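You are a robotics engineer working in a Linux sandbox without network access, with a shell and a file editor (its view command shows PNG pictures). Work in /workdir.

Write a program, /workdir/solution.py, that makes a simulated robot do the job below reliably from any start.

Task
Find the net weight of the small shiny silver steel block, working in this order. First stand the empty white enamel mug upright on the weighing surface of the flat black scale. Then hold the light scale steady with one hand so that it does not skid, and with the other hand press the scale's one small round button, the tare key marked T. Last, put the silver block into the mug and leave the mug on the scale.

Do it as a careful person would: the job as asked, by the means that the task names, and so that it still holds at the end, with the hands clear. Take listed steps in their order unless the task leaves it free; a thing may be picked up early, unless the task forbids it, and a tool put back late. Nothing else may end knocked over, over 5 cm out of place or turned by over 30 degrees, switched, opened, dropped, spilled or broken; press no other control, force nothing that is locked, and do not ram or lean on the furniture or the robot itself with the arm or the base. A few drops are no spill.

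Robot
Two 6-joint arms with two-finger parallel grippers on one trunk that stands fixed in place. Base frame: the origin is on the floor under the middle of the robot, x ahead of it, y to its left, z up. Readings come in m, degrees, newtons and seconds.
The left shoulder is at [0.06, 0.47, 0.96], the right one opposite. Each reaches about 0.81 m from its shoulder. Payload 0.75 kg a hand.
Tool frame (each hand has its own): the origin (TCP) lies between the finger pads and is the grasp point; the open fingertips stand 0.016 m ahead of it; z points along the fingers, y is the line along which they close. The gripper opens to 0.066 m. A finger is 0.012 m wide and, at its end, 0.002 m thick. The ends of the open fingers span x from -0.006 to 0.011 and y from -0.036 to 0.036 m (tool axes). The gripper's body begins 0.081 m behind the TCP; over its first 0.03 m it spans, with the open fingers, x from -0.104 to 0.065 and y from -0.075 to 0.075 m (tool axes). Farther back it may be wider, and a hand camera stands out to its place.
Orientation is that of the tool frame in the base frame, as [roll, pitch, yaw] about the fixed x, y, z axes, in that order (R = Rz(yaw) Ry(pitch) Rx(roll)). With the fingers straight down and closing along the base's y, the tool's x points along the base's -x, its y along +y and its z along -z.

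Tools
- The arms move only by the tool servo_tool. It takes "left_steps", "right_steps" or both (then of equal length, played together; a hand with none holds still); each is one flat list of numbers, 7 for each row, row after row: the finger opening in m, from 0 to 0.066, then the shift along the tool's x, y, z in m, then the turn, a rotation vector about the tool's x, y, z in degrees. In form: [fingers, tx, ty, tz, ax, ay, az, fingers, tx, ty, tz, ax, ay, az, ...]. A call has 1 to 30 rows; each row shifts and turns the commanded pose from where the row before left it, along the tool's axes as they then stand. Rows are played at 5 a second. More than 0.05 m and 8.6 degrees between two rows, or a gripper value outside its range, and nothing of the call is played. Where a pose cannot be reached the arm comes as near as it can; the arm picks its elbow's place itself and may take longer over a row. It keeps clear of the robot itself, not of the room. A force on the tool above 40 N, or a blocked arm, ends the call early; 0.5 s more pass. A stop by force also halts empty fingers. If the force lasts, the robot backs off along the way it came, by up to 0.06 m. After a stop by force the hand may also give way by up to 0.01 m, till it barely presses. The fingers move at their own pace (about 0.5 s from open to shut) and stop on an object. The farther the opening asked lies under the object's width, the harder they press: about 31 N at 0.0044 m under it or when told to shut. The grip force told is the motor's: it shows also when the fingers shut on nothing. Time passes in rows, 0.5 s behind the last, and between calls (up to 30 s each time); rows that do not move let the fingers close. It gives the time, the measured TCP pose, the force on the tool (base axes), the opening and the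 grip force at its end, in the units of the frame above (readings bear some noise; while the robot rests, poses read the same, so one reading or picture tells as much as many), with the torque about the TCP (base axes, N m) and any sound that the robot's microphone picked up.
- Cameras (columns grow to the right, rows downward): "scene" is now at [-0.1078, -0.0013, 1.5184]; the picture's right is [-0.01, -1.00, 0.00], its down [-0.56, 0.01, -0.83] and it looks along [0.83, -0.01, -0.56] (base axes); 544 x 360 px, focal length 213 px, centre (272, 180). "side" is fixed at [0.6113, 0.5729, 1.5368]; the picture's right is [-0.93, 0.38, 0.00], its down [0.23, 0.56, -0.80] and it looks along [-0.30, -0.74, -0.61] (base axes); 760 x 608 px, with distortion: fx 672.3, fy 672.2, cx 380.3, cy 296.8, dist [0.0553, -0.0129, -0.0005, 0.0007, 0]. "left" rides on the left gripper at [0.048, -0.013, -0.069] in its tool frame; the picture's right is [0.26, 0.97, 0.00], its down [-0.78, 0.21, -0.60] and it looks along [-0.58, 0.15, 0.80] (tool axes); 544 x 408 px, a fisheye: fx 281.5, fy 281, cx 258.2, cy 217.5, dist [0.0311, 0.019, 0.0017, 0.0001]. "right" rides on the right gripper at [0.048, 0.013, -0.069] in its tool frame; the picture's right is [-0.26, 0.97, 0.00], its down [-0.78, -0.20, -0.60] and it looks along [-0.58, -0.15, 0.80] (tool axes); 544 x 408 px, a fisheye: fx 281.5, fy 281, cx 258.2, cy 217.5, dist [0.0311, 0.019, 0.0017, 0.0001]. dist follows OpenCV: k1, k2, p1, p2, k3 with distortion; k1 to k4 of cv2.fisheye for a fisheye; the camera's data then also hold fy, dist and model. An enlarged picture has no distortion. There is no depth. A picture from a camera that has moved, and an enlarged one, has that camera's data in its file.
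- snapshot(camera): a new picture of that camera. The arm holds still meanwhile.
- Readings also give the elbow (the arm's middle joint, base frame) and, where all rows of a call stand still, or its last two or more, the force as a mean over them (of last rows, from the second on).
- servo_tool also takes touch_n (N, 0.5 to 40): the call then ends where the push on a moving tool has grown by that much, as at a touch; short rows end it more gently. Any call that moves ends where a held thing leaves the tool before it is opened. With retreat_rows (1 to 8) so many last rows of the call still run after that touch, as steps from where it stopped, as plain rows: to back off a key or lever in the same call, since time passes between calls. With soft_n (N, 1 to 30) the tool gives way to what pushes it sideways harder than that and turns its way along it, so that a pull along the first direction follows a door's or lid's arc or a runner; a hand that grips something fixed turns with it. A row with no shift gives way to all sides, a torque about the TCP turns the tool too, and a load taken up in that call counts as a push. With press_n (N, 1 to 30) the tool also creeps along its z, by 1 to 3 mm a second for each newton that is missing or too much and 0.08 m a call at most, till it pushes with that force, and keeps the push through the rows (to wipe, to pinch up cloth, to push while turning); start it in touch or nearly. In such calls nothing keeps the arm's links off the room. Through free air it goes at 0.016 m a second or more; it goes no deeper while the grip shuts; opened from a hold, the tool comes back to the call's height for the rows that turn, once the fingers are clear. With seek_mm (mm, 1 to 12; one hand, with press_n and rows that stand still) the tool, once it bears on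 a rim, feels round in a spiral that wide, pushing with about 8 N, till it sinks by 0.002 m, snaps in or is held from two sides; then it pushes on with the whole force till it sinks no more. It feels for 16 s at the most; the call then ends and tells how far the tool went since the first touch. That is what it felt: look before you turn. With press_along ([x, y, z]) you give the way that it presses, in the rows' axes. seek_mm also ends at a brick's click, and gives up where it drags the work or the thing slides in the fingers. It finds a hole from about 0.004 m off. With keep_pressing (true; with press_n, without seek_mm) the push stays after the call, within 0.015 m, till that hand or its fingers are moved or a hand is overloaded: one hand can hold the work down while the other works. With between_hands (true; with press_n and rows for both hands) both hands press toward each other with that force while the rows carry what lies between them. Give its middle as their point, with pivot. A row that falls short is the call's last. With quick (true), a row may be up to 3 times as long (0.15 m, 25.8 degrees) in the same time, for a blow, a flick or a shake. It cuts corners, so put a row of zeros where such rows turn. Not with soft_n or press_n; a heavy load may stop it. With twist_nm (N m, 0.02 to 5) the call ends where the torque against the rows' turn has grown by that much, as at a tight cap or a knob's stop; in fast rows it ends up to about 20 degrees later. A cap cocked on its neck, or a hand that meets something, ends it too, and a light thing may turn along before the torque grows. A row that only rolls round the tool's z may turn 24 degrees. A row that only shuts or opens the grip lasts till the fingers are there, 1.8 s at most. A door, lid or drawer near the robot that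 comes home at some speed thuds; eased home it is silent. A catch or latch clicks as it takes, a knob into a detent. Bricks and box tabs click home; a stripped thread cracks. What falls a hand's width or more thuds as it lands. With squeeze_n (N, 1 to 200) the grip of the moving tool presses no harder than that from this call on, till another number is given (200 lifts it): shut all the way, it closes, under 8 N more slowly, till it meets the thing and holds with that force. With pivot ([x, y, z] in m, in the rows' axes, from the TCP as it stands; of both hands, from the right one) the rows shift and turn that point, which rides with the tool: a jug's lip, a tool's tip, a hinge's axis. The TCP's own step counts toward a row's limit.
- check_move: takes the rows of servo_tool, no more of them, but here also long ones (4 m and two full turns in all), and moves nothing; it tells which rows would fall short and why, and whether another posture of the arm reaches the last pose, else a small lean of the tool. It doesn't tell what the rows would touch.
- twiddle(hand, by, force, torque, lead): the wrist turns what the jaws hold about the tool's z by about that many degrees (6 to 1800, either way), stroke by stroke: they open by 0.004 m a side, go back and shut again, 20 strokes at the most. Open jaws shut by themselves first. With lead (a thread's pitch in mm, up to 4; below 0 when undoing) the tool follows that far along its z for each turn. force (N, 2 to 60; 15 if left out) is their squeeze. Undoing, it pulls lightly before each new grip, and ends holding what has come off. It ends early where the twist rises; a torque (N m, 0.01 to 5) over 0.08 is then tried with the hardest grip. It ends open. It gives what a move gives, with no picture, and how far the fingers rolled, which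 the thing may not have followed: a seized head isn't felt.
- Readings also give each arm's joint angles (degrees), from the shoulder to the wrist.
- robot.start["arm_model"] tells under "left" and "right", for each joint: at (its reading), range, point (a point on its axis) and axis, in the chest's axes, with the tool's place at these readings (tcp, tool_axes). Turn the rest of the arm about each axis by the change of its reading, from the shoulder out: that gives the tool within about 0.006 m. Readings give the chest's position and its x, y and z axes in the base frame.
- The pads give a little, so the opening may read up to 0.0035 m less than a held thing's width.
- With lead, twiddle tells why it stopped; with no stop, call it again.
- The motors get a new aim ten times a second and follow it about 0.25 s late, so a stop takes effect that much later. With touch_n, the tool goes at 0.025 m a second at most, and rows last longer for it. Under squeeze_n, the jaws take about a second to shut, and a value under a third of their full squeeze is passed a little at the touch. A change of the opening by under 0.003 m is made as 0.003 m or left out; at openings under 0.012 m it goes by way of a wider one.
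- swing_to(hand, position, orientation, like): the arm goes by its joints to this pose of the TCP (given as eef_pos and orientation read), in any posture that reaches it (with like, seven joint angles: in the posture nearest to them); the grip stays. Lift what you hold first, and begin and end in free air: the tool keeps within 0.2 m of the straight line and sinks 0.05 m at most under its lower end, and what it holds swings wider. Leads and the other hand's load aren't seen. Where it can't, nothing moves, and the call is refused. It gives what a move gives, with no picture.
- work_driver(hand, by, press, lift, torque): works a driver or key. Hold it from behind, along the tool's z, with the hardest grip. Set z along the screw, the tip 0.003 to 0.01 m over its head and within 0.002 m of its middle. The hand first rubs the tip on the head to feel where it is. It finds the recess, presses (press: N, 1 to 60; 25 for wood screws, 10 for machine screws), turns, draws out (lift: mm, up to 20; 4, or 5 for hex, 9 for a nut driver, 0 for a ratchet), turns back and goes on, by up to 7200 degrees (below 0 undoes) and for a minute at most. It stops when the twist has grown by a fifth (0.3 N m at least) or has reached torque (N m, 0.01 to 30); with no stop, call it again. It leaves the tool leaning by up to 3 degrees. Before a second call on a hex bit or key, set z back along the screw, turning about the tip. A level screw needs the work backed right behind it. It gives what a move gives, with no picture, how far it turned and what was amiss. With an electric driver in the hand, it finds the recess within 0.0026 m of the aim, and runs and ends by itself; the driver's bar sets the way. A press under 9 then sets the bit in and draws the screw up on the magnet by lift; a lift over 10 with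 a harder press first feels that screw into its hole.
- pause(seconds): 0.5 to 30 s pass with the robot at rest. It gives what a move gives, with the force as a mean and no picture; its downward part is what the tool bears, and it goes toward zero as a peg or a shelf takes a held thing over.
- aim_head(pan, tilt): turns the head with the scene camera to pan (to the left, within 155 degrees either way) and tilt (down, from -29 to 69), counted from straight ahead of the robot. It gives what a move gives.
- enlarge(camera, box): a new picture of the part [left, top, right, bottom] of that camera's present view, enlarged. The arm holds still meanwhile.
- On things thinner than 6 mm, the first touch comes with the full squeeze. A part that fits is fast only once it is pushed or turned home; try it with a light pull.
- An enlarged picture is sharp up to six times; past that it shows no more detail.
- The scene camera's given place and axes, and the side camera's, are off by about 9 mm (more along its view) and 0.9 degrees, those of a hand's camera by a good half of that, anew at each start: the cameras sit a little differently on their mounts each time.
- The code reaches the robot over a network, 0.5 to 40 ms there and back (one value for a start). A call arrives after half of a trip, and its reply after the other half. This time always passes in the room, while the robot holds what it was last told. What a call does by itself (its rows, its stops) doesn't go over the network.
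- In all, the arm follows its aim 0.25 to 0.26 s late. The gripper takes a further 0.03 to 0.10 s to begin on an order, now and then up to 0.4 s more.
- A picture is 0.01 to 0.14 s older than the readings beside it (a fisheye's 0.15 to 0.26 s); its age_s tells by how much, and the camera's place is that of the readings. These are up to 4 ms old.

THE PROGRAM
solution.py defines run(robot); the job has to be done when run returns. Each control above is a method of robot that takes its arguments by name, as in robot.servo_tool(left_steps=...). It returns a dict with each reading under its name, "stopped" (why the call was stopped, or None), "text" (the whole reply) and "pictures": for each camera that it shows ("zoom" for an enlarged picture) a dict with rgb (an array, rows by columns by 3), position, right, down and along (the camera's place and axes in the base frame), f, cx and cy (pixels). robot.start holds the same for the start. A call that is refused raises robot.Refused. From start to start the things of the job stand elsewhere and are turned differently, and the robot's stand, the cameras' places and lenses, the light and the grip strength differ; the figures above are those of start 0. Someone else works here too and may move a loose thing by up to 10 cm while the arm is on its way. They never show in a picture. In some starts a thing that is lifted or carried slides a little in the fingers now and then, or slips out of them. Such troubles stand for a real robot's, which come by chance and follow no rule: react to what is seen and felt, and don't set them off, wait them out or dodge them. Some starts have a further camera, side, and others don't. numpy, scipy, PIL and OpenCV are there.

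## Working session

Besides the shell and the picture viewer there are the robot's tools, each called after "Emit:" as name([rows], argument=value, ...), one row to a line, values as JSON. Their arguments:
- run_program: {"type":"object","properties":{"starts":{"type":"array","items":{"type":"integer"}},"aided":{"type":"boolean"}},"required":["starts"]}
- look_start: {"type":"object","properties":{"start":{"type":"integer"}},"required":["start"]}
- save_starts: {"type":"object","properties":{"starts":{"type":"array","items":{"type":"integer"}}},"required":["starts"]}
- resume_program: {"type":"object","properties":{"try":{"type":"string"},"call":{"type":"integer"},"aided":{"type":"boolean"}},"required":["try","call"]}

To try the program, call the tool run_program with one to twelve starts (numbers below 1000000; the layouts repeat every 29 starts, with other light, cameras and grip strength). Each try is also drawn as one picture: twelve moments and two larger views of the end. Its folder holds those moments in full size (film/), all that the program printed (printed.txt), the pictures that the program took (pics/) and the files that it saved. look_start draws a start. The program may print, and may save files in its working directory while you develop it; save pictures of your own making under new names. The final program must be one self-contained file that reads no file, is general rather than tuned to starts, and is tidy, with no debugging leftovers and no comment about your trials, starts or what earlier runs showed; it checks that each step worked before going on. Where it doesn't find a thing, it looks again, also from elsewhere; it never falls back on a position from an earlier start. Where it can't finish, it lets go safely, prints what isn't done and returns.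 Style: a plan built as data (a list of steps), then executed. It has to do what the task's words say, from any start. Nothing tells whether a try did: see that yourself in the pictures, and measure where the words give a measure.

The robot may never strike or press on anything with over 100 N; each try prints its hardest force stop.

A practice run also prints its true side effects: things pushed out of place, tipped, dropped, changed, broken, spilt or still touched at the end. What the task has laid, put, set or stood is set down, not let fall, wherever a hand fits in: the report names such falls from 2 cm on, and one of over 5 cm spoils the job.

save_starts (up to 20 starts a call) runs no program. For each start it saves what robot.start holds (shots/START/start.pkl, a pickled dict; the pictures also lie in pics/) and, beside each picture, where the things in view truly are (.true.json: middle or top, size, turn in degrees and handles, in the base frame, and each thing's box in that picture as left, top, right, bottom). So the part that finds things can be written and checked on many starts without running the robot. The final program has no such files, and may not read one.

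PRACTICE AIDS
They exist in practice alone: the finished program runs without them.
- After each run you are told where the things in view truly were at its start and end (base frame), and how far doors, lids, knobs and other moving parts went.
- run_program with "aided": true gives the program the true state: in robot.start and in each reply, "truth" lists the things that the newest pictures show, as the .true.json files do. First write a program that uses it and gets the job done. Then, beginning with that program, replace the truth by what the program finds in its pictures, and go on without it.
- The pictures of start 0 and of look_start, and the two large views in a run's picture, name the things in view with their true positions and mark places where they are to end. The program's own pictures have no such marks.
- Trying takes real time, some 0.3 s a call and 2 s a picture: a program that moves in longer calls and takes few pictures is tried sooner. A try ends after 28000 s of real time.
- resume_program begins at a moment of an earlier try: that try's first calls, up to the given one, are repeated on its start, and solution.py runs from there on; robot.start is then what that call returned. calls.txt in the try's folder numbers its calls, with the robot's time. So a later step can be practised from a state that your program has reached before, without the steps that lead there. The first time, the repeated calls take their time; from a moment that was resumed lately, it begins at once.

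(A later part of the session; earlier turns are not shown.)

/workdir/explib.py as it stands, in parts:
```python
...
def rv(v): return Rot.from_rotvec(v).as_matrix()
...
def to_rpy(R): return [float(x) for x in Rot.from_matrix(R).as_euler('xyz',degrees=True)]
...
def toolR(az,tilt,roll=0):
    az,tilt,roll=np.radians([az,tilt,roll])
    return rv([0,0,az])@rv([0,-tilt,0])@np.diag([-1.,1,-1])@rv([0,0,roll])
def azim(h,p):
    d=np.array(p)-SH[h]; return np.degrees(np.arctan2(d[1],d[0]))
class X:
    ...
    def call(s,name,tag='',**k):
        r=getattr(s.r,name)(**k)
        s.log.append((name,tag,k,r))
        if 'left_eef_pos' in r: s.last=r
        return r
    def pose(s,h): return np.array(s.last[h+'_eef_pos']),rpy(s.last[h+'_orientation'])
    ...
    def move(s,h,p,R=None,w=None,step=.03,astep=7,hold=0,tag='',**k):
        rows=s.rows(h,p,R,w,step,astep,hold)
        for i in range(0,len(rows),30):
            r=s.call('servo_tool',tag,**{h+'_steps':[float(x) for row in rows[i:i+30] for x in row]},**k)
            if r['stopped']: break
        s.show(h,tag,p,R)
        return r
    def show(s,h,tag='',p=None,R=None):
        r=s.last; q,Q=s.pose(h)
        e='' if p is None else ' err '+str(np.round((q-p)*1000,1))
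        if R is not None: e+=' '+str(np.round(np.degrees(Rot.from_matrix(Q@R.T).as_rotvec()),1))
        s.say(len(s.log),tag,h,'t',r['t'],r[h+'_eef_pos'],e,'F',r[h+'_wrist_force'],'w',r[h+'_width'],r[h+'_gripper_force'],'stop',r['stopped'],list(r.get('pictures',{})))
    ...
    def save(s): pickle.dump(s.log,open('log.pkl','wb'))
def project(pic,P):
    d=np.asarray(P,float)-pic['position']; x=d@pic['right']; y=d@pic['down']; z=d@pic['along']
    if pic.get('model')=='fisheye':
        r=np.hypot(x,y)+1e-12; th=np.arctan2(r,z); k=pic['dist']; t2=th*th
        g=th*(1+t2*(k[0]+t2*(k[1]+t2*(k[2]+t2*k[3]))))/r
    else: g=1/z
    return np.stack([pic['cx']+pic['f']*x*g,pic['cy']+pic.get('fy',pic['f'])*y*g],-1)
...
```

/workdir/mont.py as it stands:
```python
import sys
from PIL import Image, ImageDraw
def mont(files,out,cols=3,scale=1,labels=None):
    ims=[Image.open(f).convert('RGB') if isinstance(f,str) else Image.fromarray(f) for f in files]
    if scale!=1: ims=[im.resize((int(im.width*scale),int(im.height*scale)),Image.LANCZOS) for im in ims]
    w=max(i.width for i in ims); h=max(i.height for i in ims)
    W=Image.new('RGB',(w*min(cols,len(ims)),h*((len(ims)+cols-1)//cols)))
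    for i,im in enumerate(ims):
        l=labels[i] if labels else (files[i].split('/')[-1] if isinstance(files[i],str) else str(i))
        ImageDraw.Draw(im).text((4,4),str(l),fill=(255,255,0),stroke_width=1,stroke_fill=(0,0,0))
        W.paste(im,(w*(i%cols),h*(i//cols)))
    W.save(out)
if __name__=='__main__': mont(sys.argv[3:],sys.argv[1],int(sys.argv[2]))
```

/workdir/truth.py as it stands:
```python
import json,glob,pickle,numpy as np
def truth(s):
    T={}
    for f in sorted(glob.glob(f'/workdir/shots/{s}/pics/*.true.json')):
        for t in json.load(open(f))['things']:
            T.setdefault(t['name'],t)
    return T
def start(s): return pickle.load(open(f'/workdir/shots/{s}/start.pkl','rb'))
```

```bash
cd /workdir
cat > data.py <<'E'
import pickle,glob,numpy as np
def things(r):
    t=r.get('truth') or []
    return {o['name']:o for o in (t['things'] if isinstance(t,dict) and 'things' in t else t)}
def shots(d):
    log=pickle.load(open(d+'/log.pkl','rb')); T={}; last=None
    for name,tag,k,r in log:
        T={**T,**things(r)}
        if 'left_eef_pos' in r: last=r
        if name in('snapshot','enlarge'):
            for c,p in r['pictures'].items(): yield dict(cam=k['camera'],tag=tag,pic=p,T=T,read=last,dir=d)
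def mug_xy(T):
    m=T['enamel mug']; a=np.radians(m['yaw']); return np.array(m['centre'][:2])-.016*np.array([np.cos(a),np.sin(a)])
DIRS=['runs/006_start2']+sorted(glob.glob('runs/007_*'))
E
cat > v0.py <<'E'
import numpy as np, cv2
from data import *; from mont import mont; from explib import project
ims=[]
for d in DIRS[:6]:
    for s in shots(d):
        if s['tag']=='wide':
            X,Y=np.meshgrid(np.arange(.78,.24,-.002),np.arange(.48,-.4,-.002),indexing='ij')
            uv=project(s['pic'],np.dstack([X,Y,X*0+.915])).astype('float32')
            im=cv2.remap(s['pic']['rgb'],uv[...,0],uv[...,1],cv2.INTER_LINEAR)
            f=cv2.GaussianBlur(im.astype('float32'),(0,0),.8)+8
            c=np.log(f[...,0]/f[...,2])
            ims+=[im,np.dstack([np.clip(c*250+50,0,255).astype('uint8')]*3)]
mont(ims,'/tmp/a.png',4)
E
python3 v0.py; grep -h "stop [^N]" runs/007*/notes.txt | cut -c1-330
```

```text
24 block right t 31.0 [0.3787, -0.0819, 0.9948]  err [-3.3 15.6 37.8] [ 3.7 -2.4  1.3] F [-7.9, -8.8, -3.7] w 0.0658 0.2 stop stopped in row 13 (right hand): the force on the tool passed its limit at 40 N (the readings are from after the stop); the commanded pose is now the measured one []
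30 block right t 38.1 [0.3691, 0.1125, 0.9835]  err [ -1.2 -11.6  26.5] [-2.4  1.  -1.9] F [-5.6, -11.2, -5.1] w 0.0661 0.1 stop stopped in row 8 (right hand): the force on the tool passed its limit at 40 N (the readings are from after the stop); the commanded pose is now the measured one []
```

View /tmp/a.png

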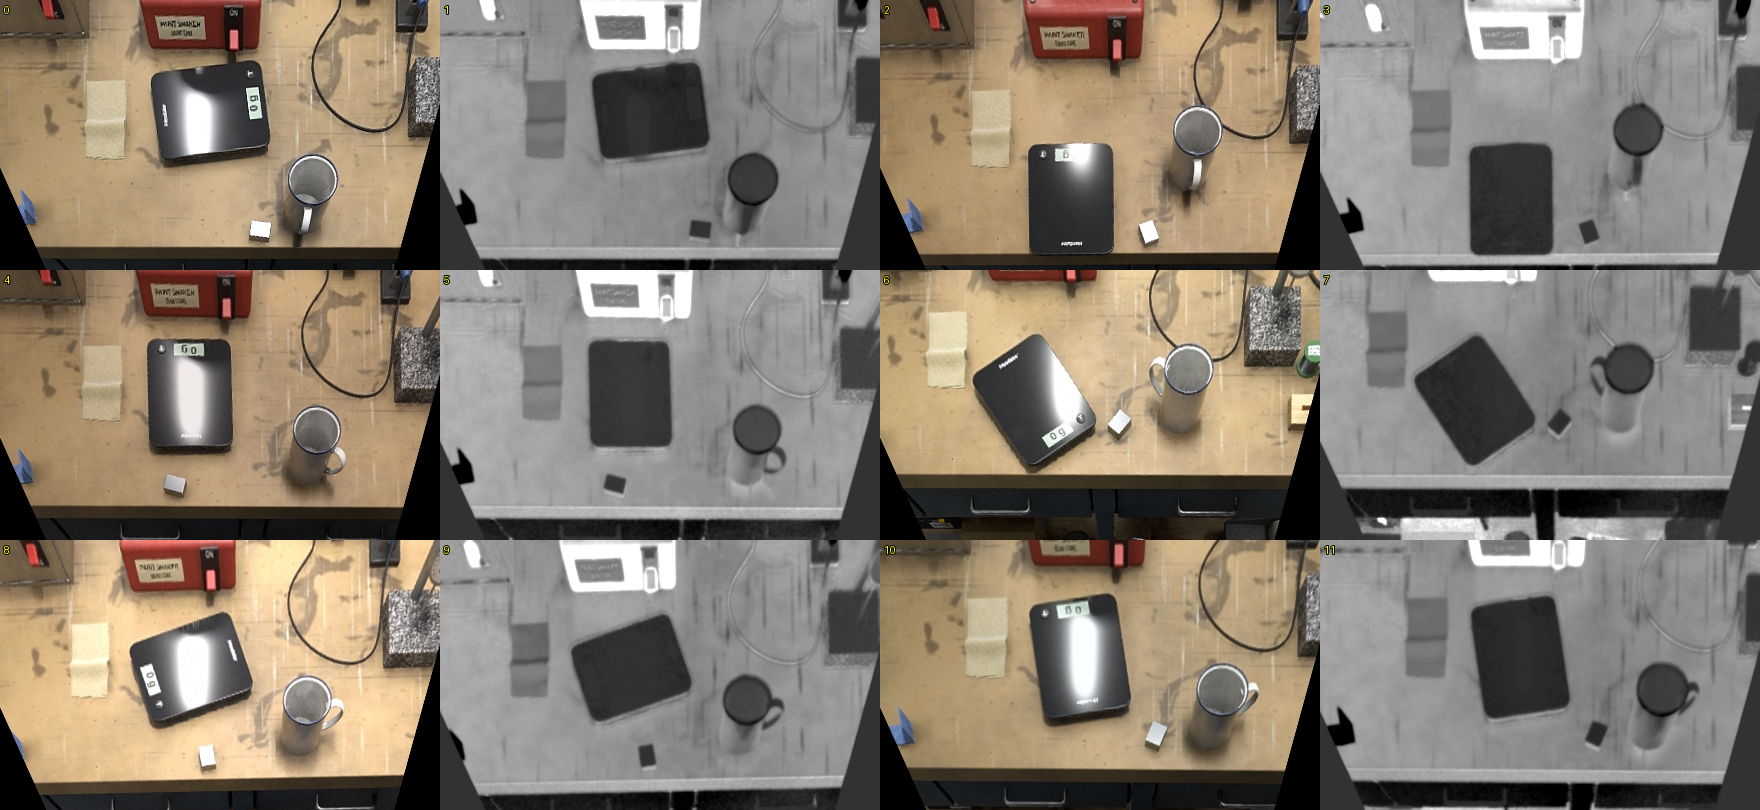

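```bash
cd /workdir; cat > v0.py <<'E'
import numpy as np, cv2
from data import *; from mont import mont; from explib import project
ims=[]
for d,idx in ((DIRS[1],(0,1,5)),(DIRS[3],(1,3)),(DIRS[8],(1,4,5))):
    S=[s for s in shots(d) if s['cam']!='scene']
    for i in idx:
            im=S[i]['pic']['rgb']
            f=cv2.GaussianBlur(im.astype('float32'),(0,0),.8)+8
            c=np.log(f[...,0]/f[...,2])
            ims+=[im,np.dstack([np.clip(c*250+50,0,255).astype('uint8')]*3)]
mont(ims,'/tmp/a.png',4,.8)
E
python3 v0.py
```

```text
(no output)
```

View /tmp/a.png

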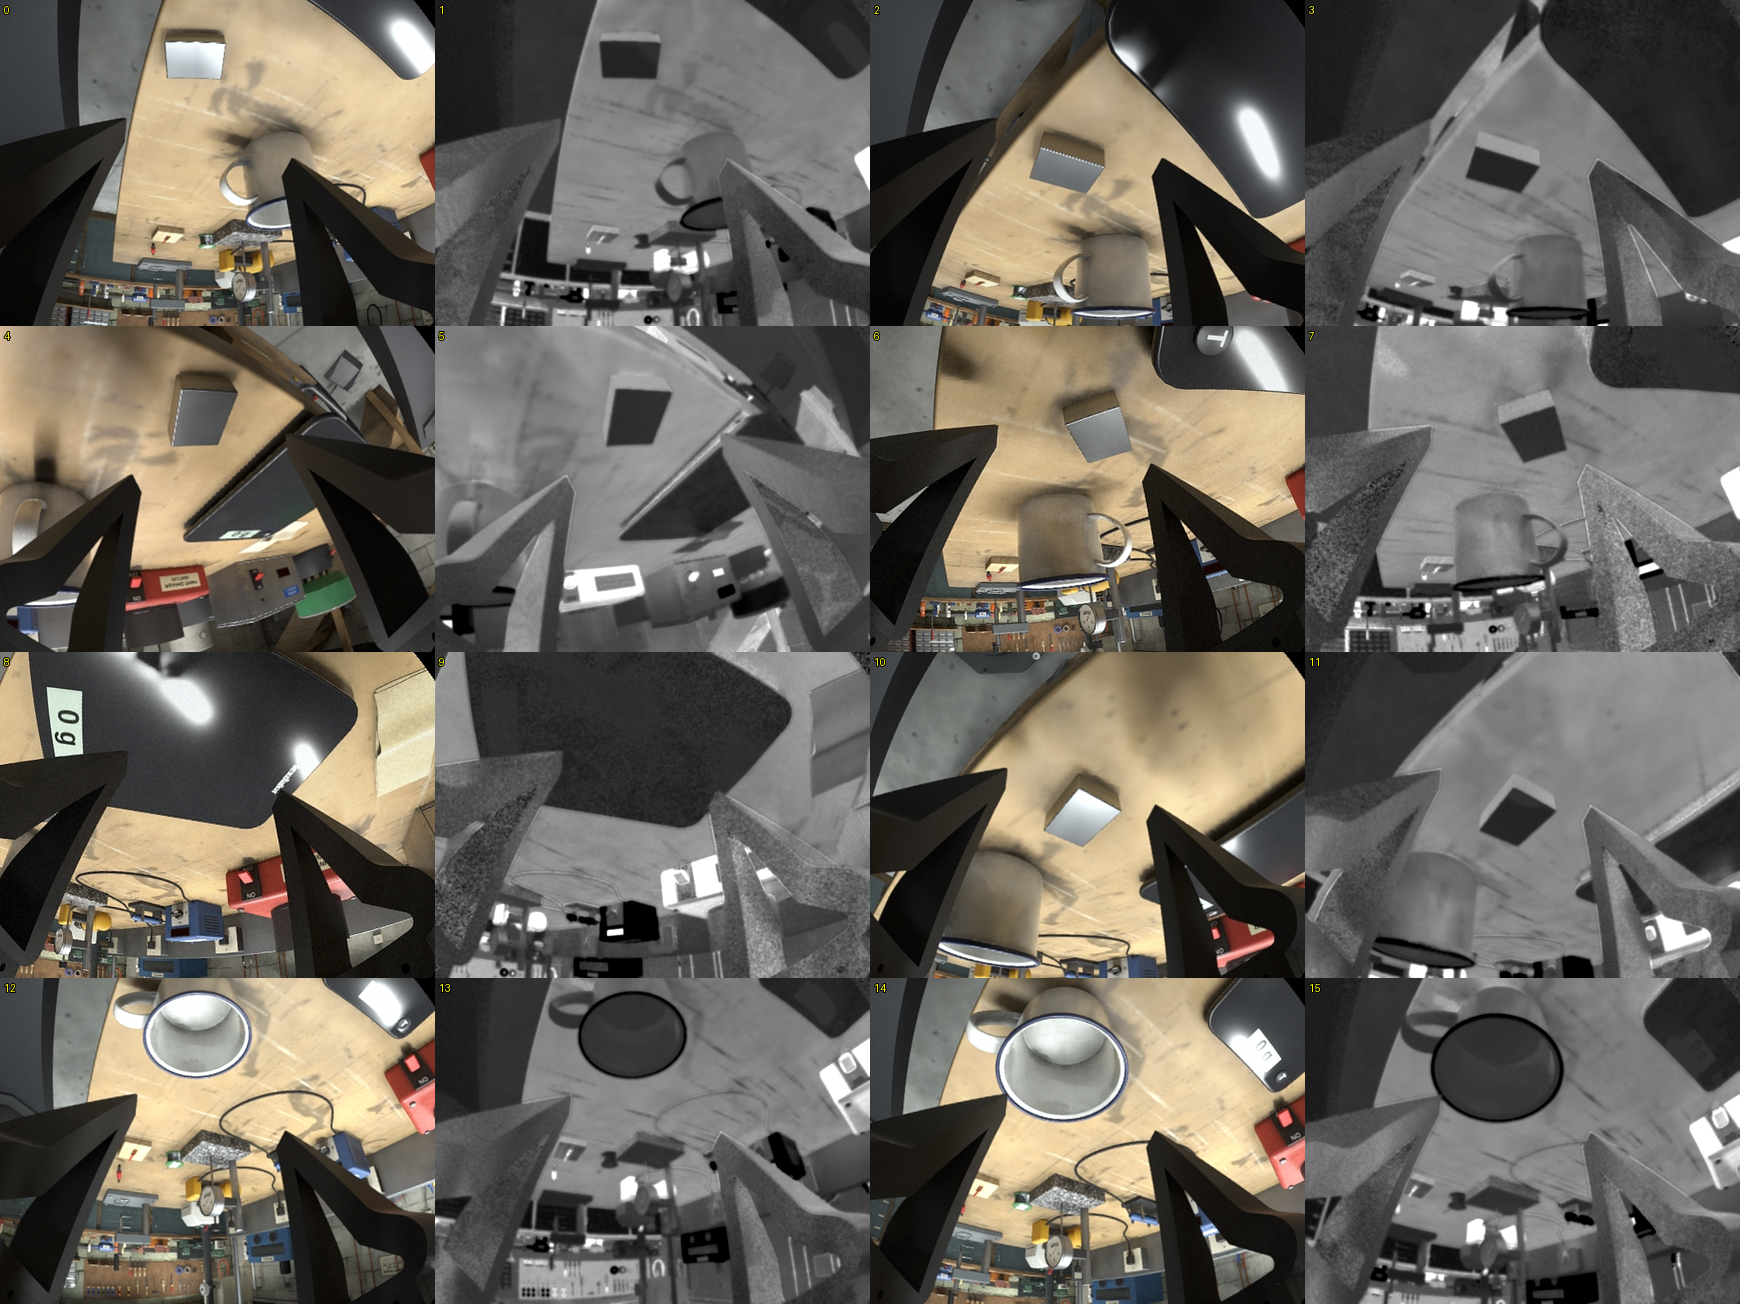

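```bash
cd /workdir; cat > vcore.py <<'E'
import cv2
import numpy as np
from scipy.ndimage import gaussian_filter1d
from scipy.spatial.transform import Rotation

UP = np.array([0.0, 0.0, 1.0])
BENCH_Z = 0.90


def turn(vector):
    return Rotation.from_rotvec(np.array(vector, float)).as_matrix()


def unit(v):
    return v / (np.linalg.norm(v, axis=-1, keepdims=True) + 1e-12)


class Pose:
    """A place and axes."""

    def __init__(self, p, R=np.eye(3)):
        self.p, self.R = np.array(p, float), np.array(R, float)

    def __call__(self, points):
        return np.asarray(points) @ self.R.T + self.p

    def __mul__(self, other):
        return Pose(self(other.p), self.R @ other.R)

    def inverse(self):
        return Pose(-self.R.T @ self.p, self.R.T)

    def shifted(self, by):
        return Pose(self.p + by, self.R)

    def nudged(self, x):
        return Pose(self.p + x[:3], turn(x[3:6]) @ self.R)

    @property
    def yaw(self):
        return np.arctan2(self.R[1, 0], self.R[0, 0])


class View:
    def __init__(self, picture, camera=None):
        self.lens = picture
        self.camera = camera or Pose(picture["position"], np.column_stack(
            [picture["right"], picture["down"], picture["along"]]))
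        rgb = cv2.GaussianBlur(picture["rgb"].astype(np.float32), (0, 0), 0.8) + 8
        self.maps = {"warm": np.log(rgb[..., 0] / rgb[..., 2]), "light": rgb.mean(axis=2) / 255,
                     "blue": np.log(2 * rgb[..., 2] / (rgb[..., 0] + rgb[..., 1])),
                     "clear": np.ones(rgb.shape[:2], np.float32)}

    def project(self, points):
        x, y, z = np.moveaxis((np.asarray(points) - self.camera.p) @ self.camera.R, -1, 0)
        lens = self.lens
        if lens.get("model") == "fisheye":
            r = np.hypot(x, y) + 1e-12
            angle = np.arctan2(r, z)
            gain = angle * np.polyval([*lens["dist"][3::-1], 1.0], angle ** 2) / r
        else:
            gain = 1 / np.maximum(z, 1e-3)
        return np.stack([lens["cx"] + lens["f"] * x * gain,
                         lens["cy"] + lens.get("fy", lens["f"]) * y * gain], axis=-1)

    def sample(self, name, pixels):
        uv = np.clip(pixels - 0.5, -1e4, 1e4).astype(np.float32)
        return cv2.remap(self.maps[name], uv[..., 0], uv[..., 1], cv2.INTER_LINEAR)


class Edge:
    def __init__(self, channel, points, outward, along, sign=1, least=0.03):
        self.channel, self.sign, self.least = channel, sign, least
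        self.points, self.outward, self.along = points, outward, along


def rounded_box(width, length, radius, step, centre=(0, 0, 0)):
    """Points on a rounded rectangle, with their outward and running directions."""
    points, outward = [], []
    half = np.array([width / 2 - radius, length / 2 - radius, 0])
    corners = half * [[1, 1, 0], [-1, 1, 0], [-1, -1, 0], [1, -1, 0]]
    for i, corner in enumerate(corners):
        count = int(radius * np.pi / 2 / step)
        for angle in (i + (np.arange(count) + 0.5) / max(count, 1)) * np.pi / 2:
            outward.append([np.cos(angle), np.sin(angle), 0])
            points.append(corner + radius * np.array(outward[-1]))
        side = corners[(i + 1) % 4] - corner
        count = int(np.linalg.norm(side) / step)
        for part in (np.arange(count) + 1) / (count + 1):
            outward.append([-np.sin(i * np.pi / 2), np.cos(i * np.pi / 2), 0])
            points.append(corner + part * side + radius * np.array(outward[-1]))
    return np.array(points) + centre, np.array(outward), np.cross(UP, outward)


def trace(view, edge, pose, reach):
    uv = view.project(pose(edge.points))
    run = unit(view.project(pose(edge.points + 1e-4 * edge.along)) - uv)
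    normal = run[:, ::-1] * [1, -1]
    out = view.project(pose(edge.points + 1e-4 * edge.outward)) - uv
    normal *= np.sign((out * normal).sum(axis=1))[:, None]
    steps = np.arange(-reach - 3, reach + 3.1, 0.5)
    grid = uv[:, None] + steps[:, None] * normal[:, None]
    profile = sum(view.sample(edge.channel, grid + k * run[:, None]) for k in (-1.5, 0, 1.5)) / 3
    clear = view.sample("clear", grid) > 0.99
    if edge.sign:
        response = 2 * edge.sign * gaussian_filter1d(profile, 1.5, axis=1, order=1)
    else:
        response = gaussian_filter1d(profile, 2, axis=1) - gaussian_filter1d(profile, 8, axis=1)
    usable = cv2.erode(clear.astype(np.uint8), np.ones((1, 9))) > 0
    rated = response * usable * (np.abs(steps) <= reach) / (1 + (steps / reach) ** 2)
    best = np.clip(rated.argmax(axis=1), 1, len(steps) - 2)
    a, b, c = (response[np.arange(len(uv)), best + k] for k in (-1, 0, 1))
    offset = steps[best] + 0.25 * np.clip((c - a) / np.maximum(2 * b - a - c, 1e-9), -1, 1)
    visible = usable[:, len(steps) // 2]
    found = visible & (b > edge.least) & (b >= a) & (b >= c) & (rated.max(axis=1) > 0)
    return uv + offset[:, None] * normal, normal, found, visible


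def fit(view, edges, pose, spread, reaches=(12, 8, 5, 3, 3)):
    x, spread = np.zeros(6), np.array(spread, float)
    points = np.vstack([e.points for e in edges])
    for reach in reaches:
        target, normal, found, visible = (np.concatenate(part) for part in zip(
            *(trace(view, e, pose.nudged(x), reach) for e in edges)))

        def miss(x):
            return ((view.project(pose.nudged(x)(points)) - target) * normal).sum(axis=1)

        for _ in range(4):
            r = miss(x)
            J = np.column_stack([(miss(x + 1e-5 * d) - r) / 1e-5 for d in np.eye(6)])
            weight = found / (1 + (r / (0.25 * reach)) ** 2) ** 2
            H = J.T @ (J * weight[:, None]) + np.diag(spread ** -2)
            x -= np.linalg.solve(H, J.T @ (weight * r) + x / spread ** 2)
    good = found & (np.abs(miss(x)) < 1.5)
    return pose.nudged(x), good, visible, np.linalg.inv(H)
E
cat > v1.py <<'E'
from vcore import *; from data import *; from mont import mont
np.set_printoptions(precision=4,suppress=True,linewidth=150)
acc=[]
E=[Edge('warm',*rounded_box(.167,.217,.018,.004))]
for d in DIRS:
    for s in shots(d):
        if s['tag']=='scale' and s['cam']=='scene':
            v=View(s['pic']); T=s['T']['parts scale']
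            P0=Pose(np.array(T['centre'])+[0,0,.009],turn([0,0,np.radians(T['yaw'])]))
            P,good,vis,C=fit(v,E,P0,[.02,.02,.02,.015,.015,.03],(30,20,12,8,5,3,3))
            print(d,(P.p-P0.p)*1000,np.degrees(Rotation.from_matrix(P.R@P0.R.T).as_rotvec()),good.mean().round(2))
            X,Y=np.meshgrid(np.arange(-.1,.1,.00025),np.arange(.125,-.125,-.00025))
            uv=v.project(P(np.dstack([X,Y,X*0])))
            acc.append(np.dstack([v.sample('light',uv),v.sample('warm',uv)]))
m=np.median(acc,0)
np.save('/tmp/scale_mean.npy',m)
g=lambda a:np.dstack([np.clip(a,0,255).astype('uint8')]*3)
mont([g(m[...,0]**.6*255),g(m[...,1]*250+50)],'/tmp/a.png',2,.75)
E
python3 v1.py
```

```text
runs/006_start2 [ 7.7118  1.7504 10.0583] [ 0.2155 -0.6069  0.4949] 0.76
runs/007_start100 [-0.6107 -5.8098  1.7268] [-0.3355 -0.8058  0.4673] 0.74
runs/007_start101 [-10.3674  14.6445  -7.3036] [1.3091 0.5428 0.4302] 0.8
runs/007_start102 [  0.7278 -13.6784   0.3146] [-0.3899 -0.1098 -0.2593] 0.84
runs/007_start103 [-12.993   -4.2886 -11.5612] [-0.8474  0.0519  0.5368] 0.8
runs/007_start104 [-16.962   -5.4876  24.4907] [-0.1295 -0.1677 -0.4157] 0.88
runs/007_start105 [-4.6217 16.59   -4.4403] [-0.3641  0.1838  0.3411] 0.84
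runs/007_start106 [10.5737 -1.4945  0.7554] [-0.4294 -0.7344 -0.0009] 0.86
runs/007_start107 [  0.6063   8.8917 -21.8909] [-0.2783  0.3056  0.9579] 0.89
runs/007_start108 [ 1.9385  0.0219 -2.9541] [-0.1672 -0.4257  0.0933] 0.92
runs/007_start109 [ 0.444  12.3449 19.2519] [-0.3    -0.8324  0.8819] 0.84
runs/007_start110 [-16.2085 -11.4231   2.2632] [ 0.0401  0.6618 -0.6282] 0.89
runs/007_start111 [-18.1978 -13.3442  28.9441] [ 0.0575 -0.2666 -0.6313] 0.78
```

View /tmp/a.png

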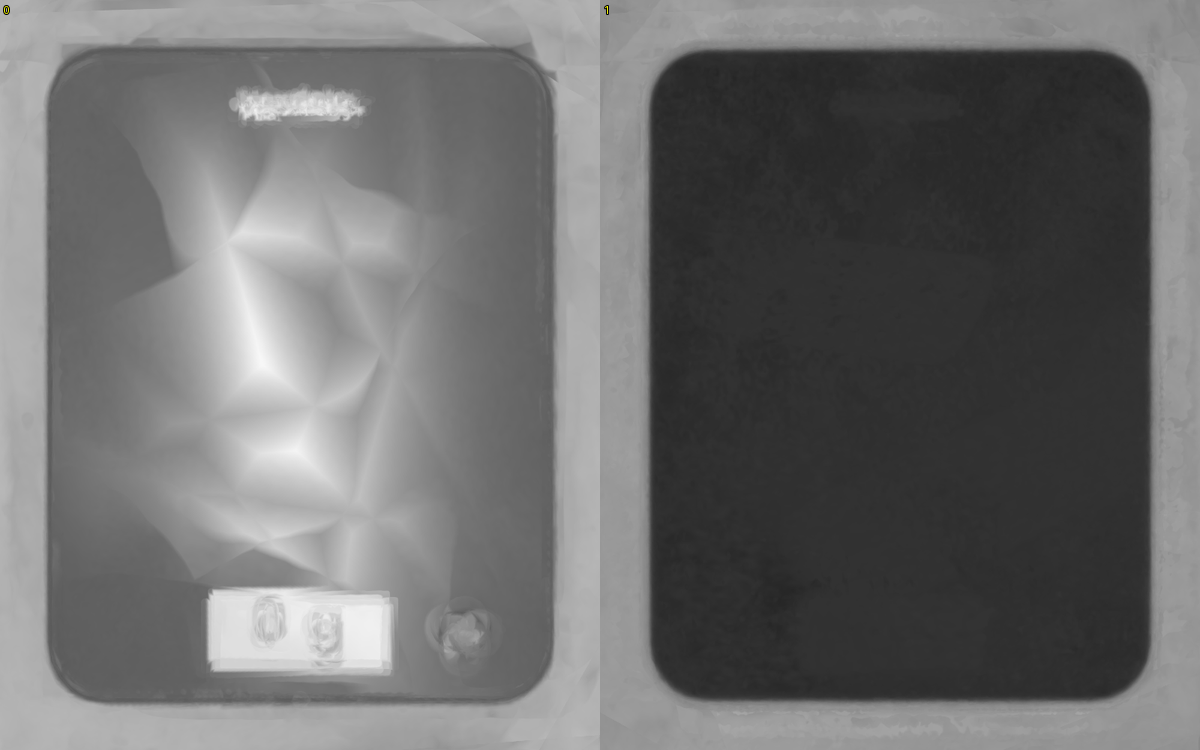

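```bash
cd /workdir; cat > v2.py <<'E'
from vcore import *; from data import *; from mont import mont
from scipy.optimize import least_squares
np.set_printoptions(precision=4,suppress=True,linewidth=150)
def edges(g,P,v):
    p,o,a=rounded_box(.17,.22,.02,.004)
    c=(unit(v.camera.p-P(p))*(o@P.R.T)).sum(1)
    p=rounded_box(.17,.22,.02,.004)[0]
    corner=np.minimum(np.abs(o[:,0]),np.abs(o[:,1]))
    p=p+o*(g[0]+g[1]*c+g[2]*c*c+g[7]*corner)[:,None]*1e-3
    q,o2,a2=rounded_box(.061,.026,0,.003,(0,-.086,0))
    q=q+o2*[g[3],g[4],0]*1e-3+np.array([0,g[5],g[6]])*1e-3
    return [Edge('warm',p,o,a),Edge('light',q,o2,a2,-1,.03)]
V=[]
for d in DIRS:
    for s in shots(d):
        if s['tag']=='scale' and s['cam']=='scene':
            T=s['T']['parts scale']; V.append([View(s['pic']),Pose(np.array(T['centre'])+[0,0,.009],turn([0,0,np.radians(T['yaw'])]))])
g=np.array([-1,0,0,0,0,0,0,0.]); S=np.array([.009,.009,.012,.009,.009,.03])
obs=[];cur=[P for v,P in V]
for it in range(3):
    obs=[]
    for i,(v,P0) in enumerate(V):
        P,good,vis,C=fit(v,edges(g,cur[i],v),cur[i],S*2,(30,20,12,8,5,3,3) if it==0 else (5,3)); cur[i]=P
        obs.append([np.concatenate(z) for z in zip(*(trace(v,e,P,5) for e in edges(g,P,v)))])
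    def res(x):
        g=x[:8]; out=[]
        for i,(v,P0) in enumerate(V):
            P=cur[i].nudged(x[8+6*i:14+6*i]*1e-3); t,n,f,_=obs[i]
            pts=np.vstack([e.points for e in edges(g,P,v)])
            out+=[(((v.project(P(pts))-t)*n).sum(1))*f,np.r_[P.p-P0.p,Rotation.from_matrix(P.R@P0.R.T).as_rotvec()]/S*.5]
        return np.concatenate(out)
    r=least_squares(res,np.r_[g,np.zeros(6*len(V))],loss='cauchy',f_scale=.5,max_nfev=8)
    g=r.x[:8]; cur=[P.nudged(r.x[8+6*i:14+6*i]*1e-3) for i,P in enumerate(cur)]
    print(g,np.percentile(np.abs(r.fun),[50,90]))
print(np.array([(P.p-P0.p)*1000 for P,(v,P0) in zip(cur,V)]).round(1).T)
acc=[]
for P,(v,_) in zip(cur,V):
    X,Y=np.meshgrid(np.arange(-.05,.095,.000125),np.arange(-.06,-.12,-.000125))
    acc.append(v.sample('light',v.project(P(np.dstack([X,Y,X*0+.0015])))))
m=np.median(acc,0)
gg=lambda a:np.dstack([np.clip(a,0,255).astype('uint8')]*3)
mont([gg(m**.6*255)],'/tmp/a.png',1)
E
time python3 v2.py
```

```text
[-1.0211 -0.634   0.2572 -0.3862 -0.8895  0.1833  2.7789 -0.5294] [0.103  0.4313]
[-1.1729 -1.8471  0.9963 -0.4084 -0.8918  0.1845  3.6167 -0.4835] [0.0998 0.3775]
[-1.1726 -2.1357  1.081  -0.4104 -0.8903  0.1778  3.8123 -0.5216] [0.1019 0.3933]
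[[  9.8   1.8  -7.8   3.7 -11.3 -14.5  -0.8  13.5 -24.    5.9   2.9 -13.8 -13.5]
 [  1.9  -5.5  15.  -12.9  -4.1  -5.2  16.8  -0.8  -4.5   0.8  12.9 -11.2 -12.8]
 [  6.8  -2.7 -11.1  -3.9 -14.5  21.1  -9.2  -3.3   1.9  -8.1  15.   -1.5  23.8]]
real	0m54.958s
user	0m55.988s
sys	0m0.302s
```

View /tmp/a.png

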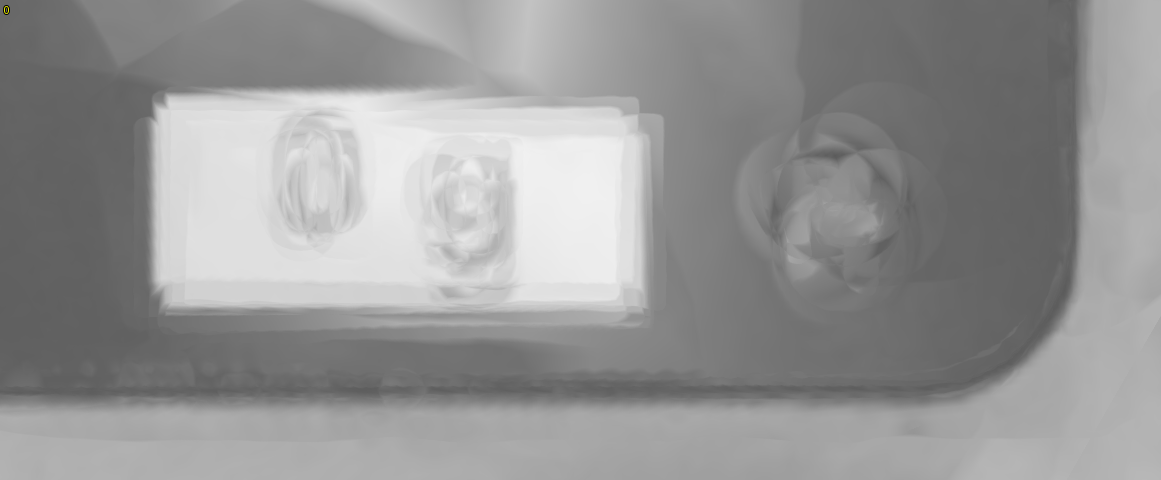

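```bash
cd /workdir; cat > v3.py <<'E'
from vcore import *; from data import *; from mont import mont
np.set_printoptions(precision=4,suppress=True,linewidth=150)
def edges(P,v):
    p,o,a=rounded_box(.17,.22,.021,.004)
    c=(unit(v.camera.p-P(p))*(o@P.R.T)).sum(1)
    p=p+o*(-1.17-2.14*c+1.08*c*c)[:,None]*1e-3-[0,0,.0035]
    return [Edge('warm',p,o,a),Edge('light',*rounded_box(.0602,.0242,0,.003,(0,-.0858,.0003)),-1,.03)]
acc=[];ims=[]
for d in DIRS:
    for s in shots(d):
        if s['tag']=='scale' and s['cam']=='scene':
            T=s['T']['parts scale']; v=View(s['pic']);P=Pose(np.array(T['centre'])+[0,0,.009],turn([0,0,np.radians(T['yaw'])]))
            P,good,vis,C=fit(v,edges(P,v),P,[.02,.02,.02,.015,.015,.03],(30,20,12,8,5,3,3))
            X,Y=np.meshgrid(np.arange(-.05,.095,.00025),np.arange(-.06,-.12,-.00025))
            ims.append(v.sample('light',v.project(P(np.dstack([X,Y,X*0+.0003])))))
gg=lambda a:np.dstack([np.clip(a,0,255).astype('uint8')]*3)
mont([gg(m**.6*255) for m in ims[:8]+[np.median(ims,0)]],'/tmp/a.png',3)
E
time python3 v3.py
```

```text
real	0m1.625s
user	0m1.209s
sys	0m0.257s
```

View /tmp/a.png

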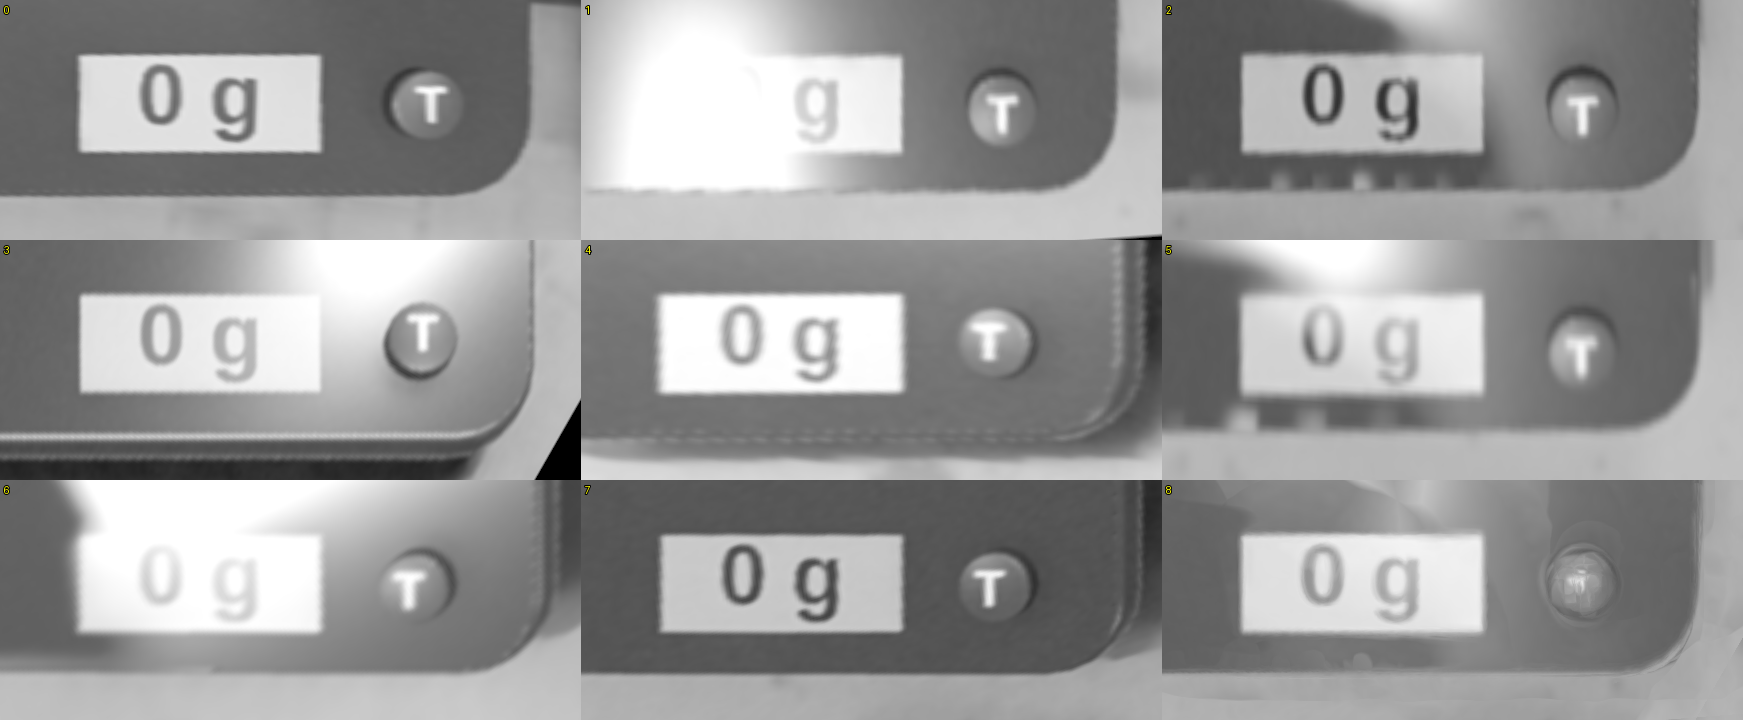

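```bash
cd /workdir
cat > e5.py <<'E'
def run(robot):
    x=X(robot)
    cmd={}
    for h,y in (('left',.40),('right',-.2)):
        p=np.array([.33,y,1.10]); R=toolR(azim(h,p),0)
        x.call('swing_to',hand=h,position=[float(v) for v in p],orientation=to_rpy(R),like=[0,0,0,70,0,110,0]); x.show(h,'swing',p,R)
        for w in (.066,.045,.025,.008,0,.066):
            x.call('servo_tool',**{h+'_steps':[w,0,0,0,0,0,0]*3}); x.call('snapshot','finger',camera=h)
        cmd[h]=(p,R)
    h='right'; p=np.array([.25,-.47,1.16]); x.move(h,p,toolR(0,0))
    h='left'; rec=[]
    def go(p,R,step=.02,hold=0):
        p0,R0=cmd[h]; p=np.array(p,float); dp=p-p0; dr=Rot.from_matrix(R0.T@R).as_rotvec()
        n=int(max(1,np.ceil(np.linalg.norm(dp)/step),np.ceil(np.degrees(np.linalg.norm(dr))/7))); rows=[];Rc=R0
        for i in range(n): rows+=[.066,*(Rc.T@dp/n),*np.degrees(dr/n)]; Rc=Rc@rv(dr/n)
        rows+=[.066,0,0,0,0,0,0]*hold
        r=x.call('servo_tool',left_steps=[float(v) for v in rows]); cmd[h]=(p,R); x.show(h,'go %s'%np.round(dp*1000),p,R); rec.append((p,R,r))
    for c,t in (([.38,.2,1.05],0),([.5,.1,1.05],28),([.56,.06,1.05],45)):
        c=np.array(c); R=toolR(azim(h,c),t)
        go(c,R,.03); go(c,R)
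        for k in range(4): go(c-[0,0,.015*(k+1)],R,.005)
        go(c-[0,0,.065],R,.005); go(c-[0,0,.06],R,.005)
        go(c,R,.01)
        go(c-[0,0,.06],R,.02)
        go(c,R,.02)
    pickle.dump(rec,open('rec.pkl','wb'))
    x.save()
E
cat explib.py e5.py > solution.py
```

```text
(no output)
```

Emit:
run_program(starts=[7,36])

```text
start 7: the program ran to its end; ended at 61 s after 60 calls; force stops 0; side effects: none; picture: runs/008_start7/film.png
truly, at the start (base frame, m): enamel mug middle [0.434, -0.121, 0.94], turned 57.0 degrees; parts scale pan top [0.428, 0.19, 0.918], turned 76.0 degrees; parts scale middle [0.445, 0.186, 0.909], turned 76.0 degrees; parts scale tare button middle [0.542, 0.219, 0.919], slid to -0.0 (shut 0.0, open 0.002); steel spacer block middle [0.368, 0.021, 0.907], turned -51.0 degrees; wire splice with sleeve middle [0.4, -0.55, 0.907], turned 100.0 degrees; tinned lug on a board middle [0.4, -0.37, 0.911], turned -90.0 degrees; dial gauge plunger middle [0.55, -0.29, 1.054], slid to -0.0 (shut 0.0, open 0.03); solder spool middle [0.5, -0.403, 0.914], turned -90.0 degrees; tapper spindle middle [0.46, -0.81, 1.06], slid to 0.0 (shut 0.0, open 0.012); dial gauge stand middle [0.563, -0.29, 0.995], turned -90.0 degrees; tapper crank middle [0.46, -0.869, 1.151], turned to 0.0 degrees (shut 0.0, open 4320.0); finishing rag middle [0.533, 0.364, 0.902], its own corners [[0.613, 0.328, 0.901], [0.609, 0.328, 0.903], [0.46, 0.331, 0.901], [0.457, 0.334, 0.901]], 55% lying open
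truly, at the end (base frame, m): enamel mug middle [0.434, -0.121, 0.94], turned 57.0 degrees; parts scale pan top [0.428, 0.19, 0.918], turned 76.0 degrees; parts scale middle [0.445, 0.186, 0.909], turned 76.0 degrees; parts scale tare button middle [0.542, 0.219, 0.919], slid to -0.0 (shut 0.0, open 0.002); steel spacer block middle [0.368, 0.021, 0.907], turned -51.0 degrees; paint shaker switch middle [0.654, 0.11, 0.929], turned to -0.0 degrees (shut 0.0, open 50.0); soldering iron lead middle [0.624, -0.144, 0.906]; paint shaker cradle middle [0.78, 0.17, 1.001], turned to -40.0 degrees (shut -40.0, open 40.0); paint shaker middle [0.773, 0.17, 0.935], turned -90.0 degrees; wire splice with sleeve middle [0.4, -0.55, 0.907], turned 100.0 degrees; tinned lug on a board middle [0.4, -0.37, 0.911], turned -90.0 degrees; soldering station dial middle [0.778, -0.15, 0.934], turned to 0.0 degrees (shut 0.0, open 200.0); finishing rag middle [0.533, 0.364, 0.902], its own corners [[0.613, 0.328, 0.901], [0.609, 0.328, 0.903], [0.46, 0.331, 0.901], [0.457, 0.334, 0.901]], 55% lying open; dial gauge plunger middle [0.55, -0.29, 1.054], slid to -0.0 (shut 0.0, open 0.03); dial gauge stand middle [0.563, -0.29, 0.995], turned -90.0 degrees; solder spool middle [0.5, -0.403, 0.914], turned -90.0 degrees
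truly, parts that move: parts scale tare button slides from 0 (shut) to 2 (open) mm: -0 at the start, -0 to -0 on the way, -0 at the end; dial gauge plunger slides from 0 (shut) to 30 (open) mm: -0 at the start, -0 to -0 on the way, -0 at the end; tapper spindle slides from 0 (shut) to 12 (open) mm: 0 at the start, 0 to 0 on the way, 0 at the end; tapper crank turns from 0 (shut) to 4320 (open) degrees: 0 at the start, 0 to 0 on the way, 0 at the end; tape drawer slides from 0 (shut) to 328 (open) mm: 0 at the start, 0 to 0 on the way, 0 at the end; ultrasonic cleaner switch turns from 0 (shut) to 50 (open) degrees: -0 at the start, -0 to -0 on the way, -0 at the end; screwdriver drawer slides from 0 (shut) to 328 (open) mm: -0 at the start, -0 to -0 on the way, -0 at the end; paint shaker switch turns from 0 (shut) to 50 (open) degrees: -0 at the start, -0 to -0 on the way, -0 at the end

start 36: the program ran to its end; ended at 61 s after 60 calls; force stops 0; side effects: none; picture: runs/008_start36/film.png
truly, at the start (base frame, m): enamel mug middle [0.434, -0.121, 0.94], turned 57.0 degrees; parts scale pan top [0.428, 0.19, 0.918], turned 76.0 degrees; parts scale middle [0.445, 0.186, 0.909], turned 76.0 degrees; hydraulic shop press middle [-2.18, -0.47, 0.765], turned 90.0 degrees; parts scale tare button middle [0.542, 0.219, 0.919], slid to -0.0 (shut 0.0, open 0.002); steel spacer block middle [0.368, 0.021, 0.907], turned -51.0 degrees; dial gauge plunger middle [0.55, -0.29, 1.054], slid to -0.0 (shut 0.0, open 0.03); finishing rag middle [0.533, 0.364, 0.902], its own corners [[0.613, 0.328, 0.901], [0.609, 0.328, 0.903], [0.46, 0.331, 0.901], [0.457, 0.334, 0.901]], 55% lying open; tinned lug on a board middle [0.4, -0.37, 0.911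], turned -90.0 degrees; dial gauge stand middle [0.563, -0.29, 0.995], turned -90.0 degrees; paint shaker switch middle [0.654, 0.11, 0.929], turned to -0.0 degrees (shut 0.0, open 50.0); soldering iron lead middle [0.624, -0.144, 0.906]; solder spool middle [0.5, -0.403, 0.914], turned -90.0 degrees; powder coated bracket middle [0.34, 0.55, 0.917], turned 100.0 degrees
truly, at the end (base frame, m): enamel mug middle [0.434, -0.121, 0.94], turned 57.0 degrees; parts scale pan top [0.428, 0.19, 0.918], turned 76.0 degrees; parts scale middle [0.445, 0.186, 0.909], turned 76.0 degrees; hydraulic shop press middle [-2.18, -0.47, 0.765], turned 90.0 degrees; parts scale tare button middle [0.542, 0.219, 0.919], slid to -0.0 (shut 0.0, open 0.002); steel spacer block middle [0.368, 0.021, 0.907], turned -51.0 degrees; paint shaker switch middle [0.654, 0.11, 0.929], turned to -0.0 degrees (shut 0.0, open 50.0); soldering iron lead middle [0.624, -0.144, 0.906]; paint shaker cradle middle [0.78, 0.17, 1.001], turned to -40.0 degrees (shut -40.0, open 40.0); paint shaker middle [0.773, 0.17, 0.935], turned -90.0 degrees; wire splice with sleeve middle [0.4, -0.55, 0.907], turned 100.0 degrees; tinned lug on a board middle [0.4, -0.37, 0.911], turned -90.0 degrees; soldering station dial middle [0.778, -0.15, 0.934], turned to 0.0 degrees (shut 0.0, open 200.0); finishing rag middle [0.533, 0.364, 0.902], its own corners [[0.613, 0.328, 0.901], [0.609, 0.328, 0.903], [0.46, 0.331, 0.901], [0.457, 0.334, 0.901]], 55% lying open; dial gauge plunger middle [0.55, -0.29, 1.054], slid to -0.0 (shut 0.0, open 0.03); dial gauge stand middle [0.563, -0.29, 0.995], turned -90.0 degrees
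truly, parts that move: parts scale tare button slides from 0 (shut) to 2 (open) mm: -0 at the start, -0 to -0 on the way, -0 at the end; dial gauge plunger slides from 0 (shut) to 30 (open) mm: -0 at the start, -0 to -0 on the way, -0 at the end; paint shaker switch turns from 0 (shut) to 50 (open) degrees: -0 at the start, -0 to -0 on the way, -0 at the end; tape drawer slides from 0 (shut) to 328 (open) mm: 0 at the start, 0 to 0 on the way, 0 at the end; ultrasonic cleaner switch turns from 0 (shut) to 50 (open) degrees: -0 at the start, -0 to -0 on the way, -0 at the end; screwdriver drawer slides from 0 (shut) to 328 (open) mm: -0 at the start, -0 to -0 on the way, -0 at the end; paint shaker cradle turns from -40 (shut) to 40 (open) degrees: -40 at the start, -40 to -40 on the way, -40 at the end; soldering station dial turns from 0 (shut) to 200 (open) degrees: 0 at the start, 0 to 0 on the way, 0 at the end
```

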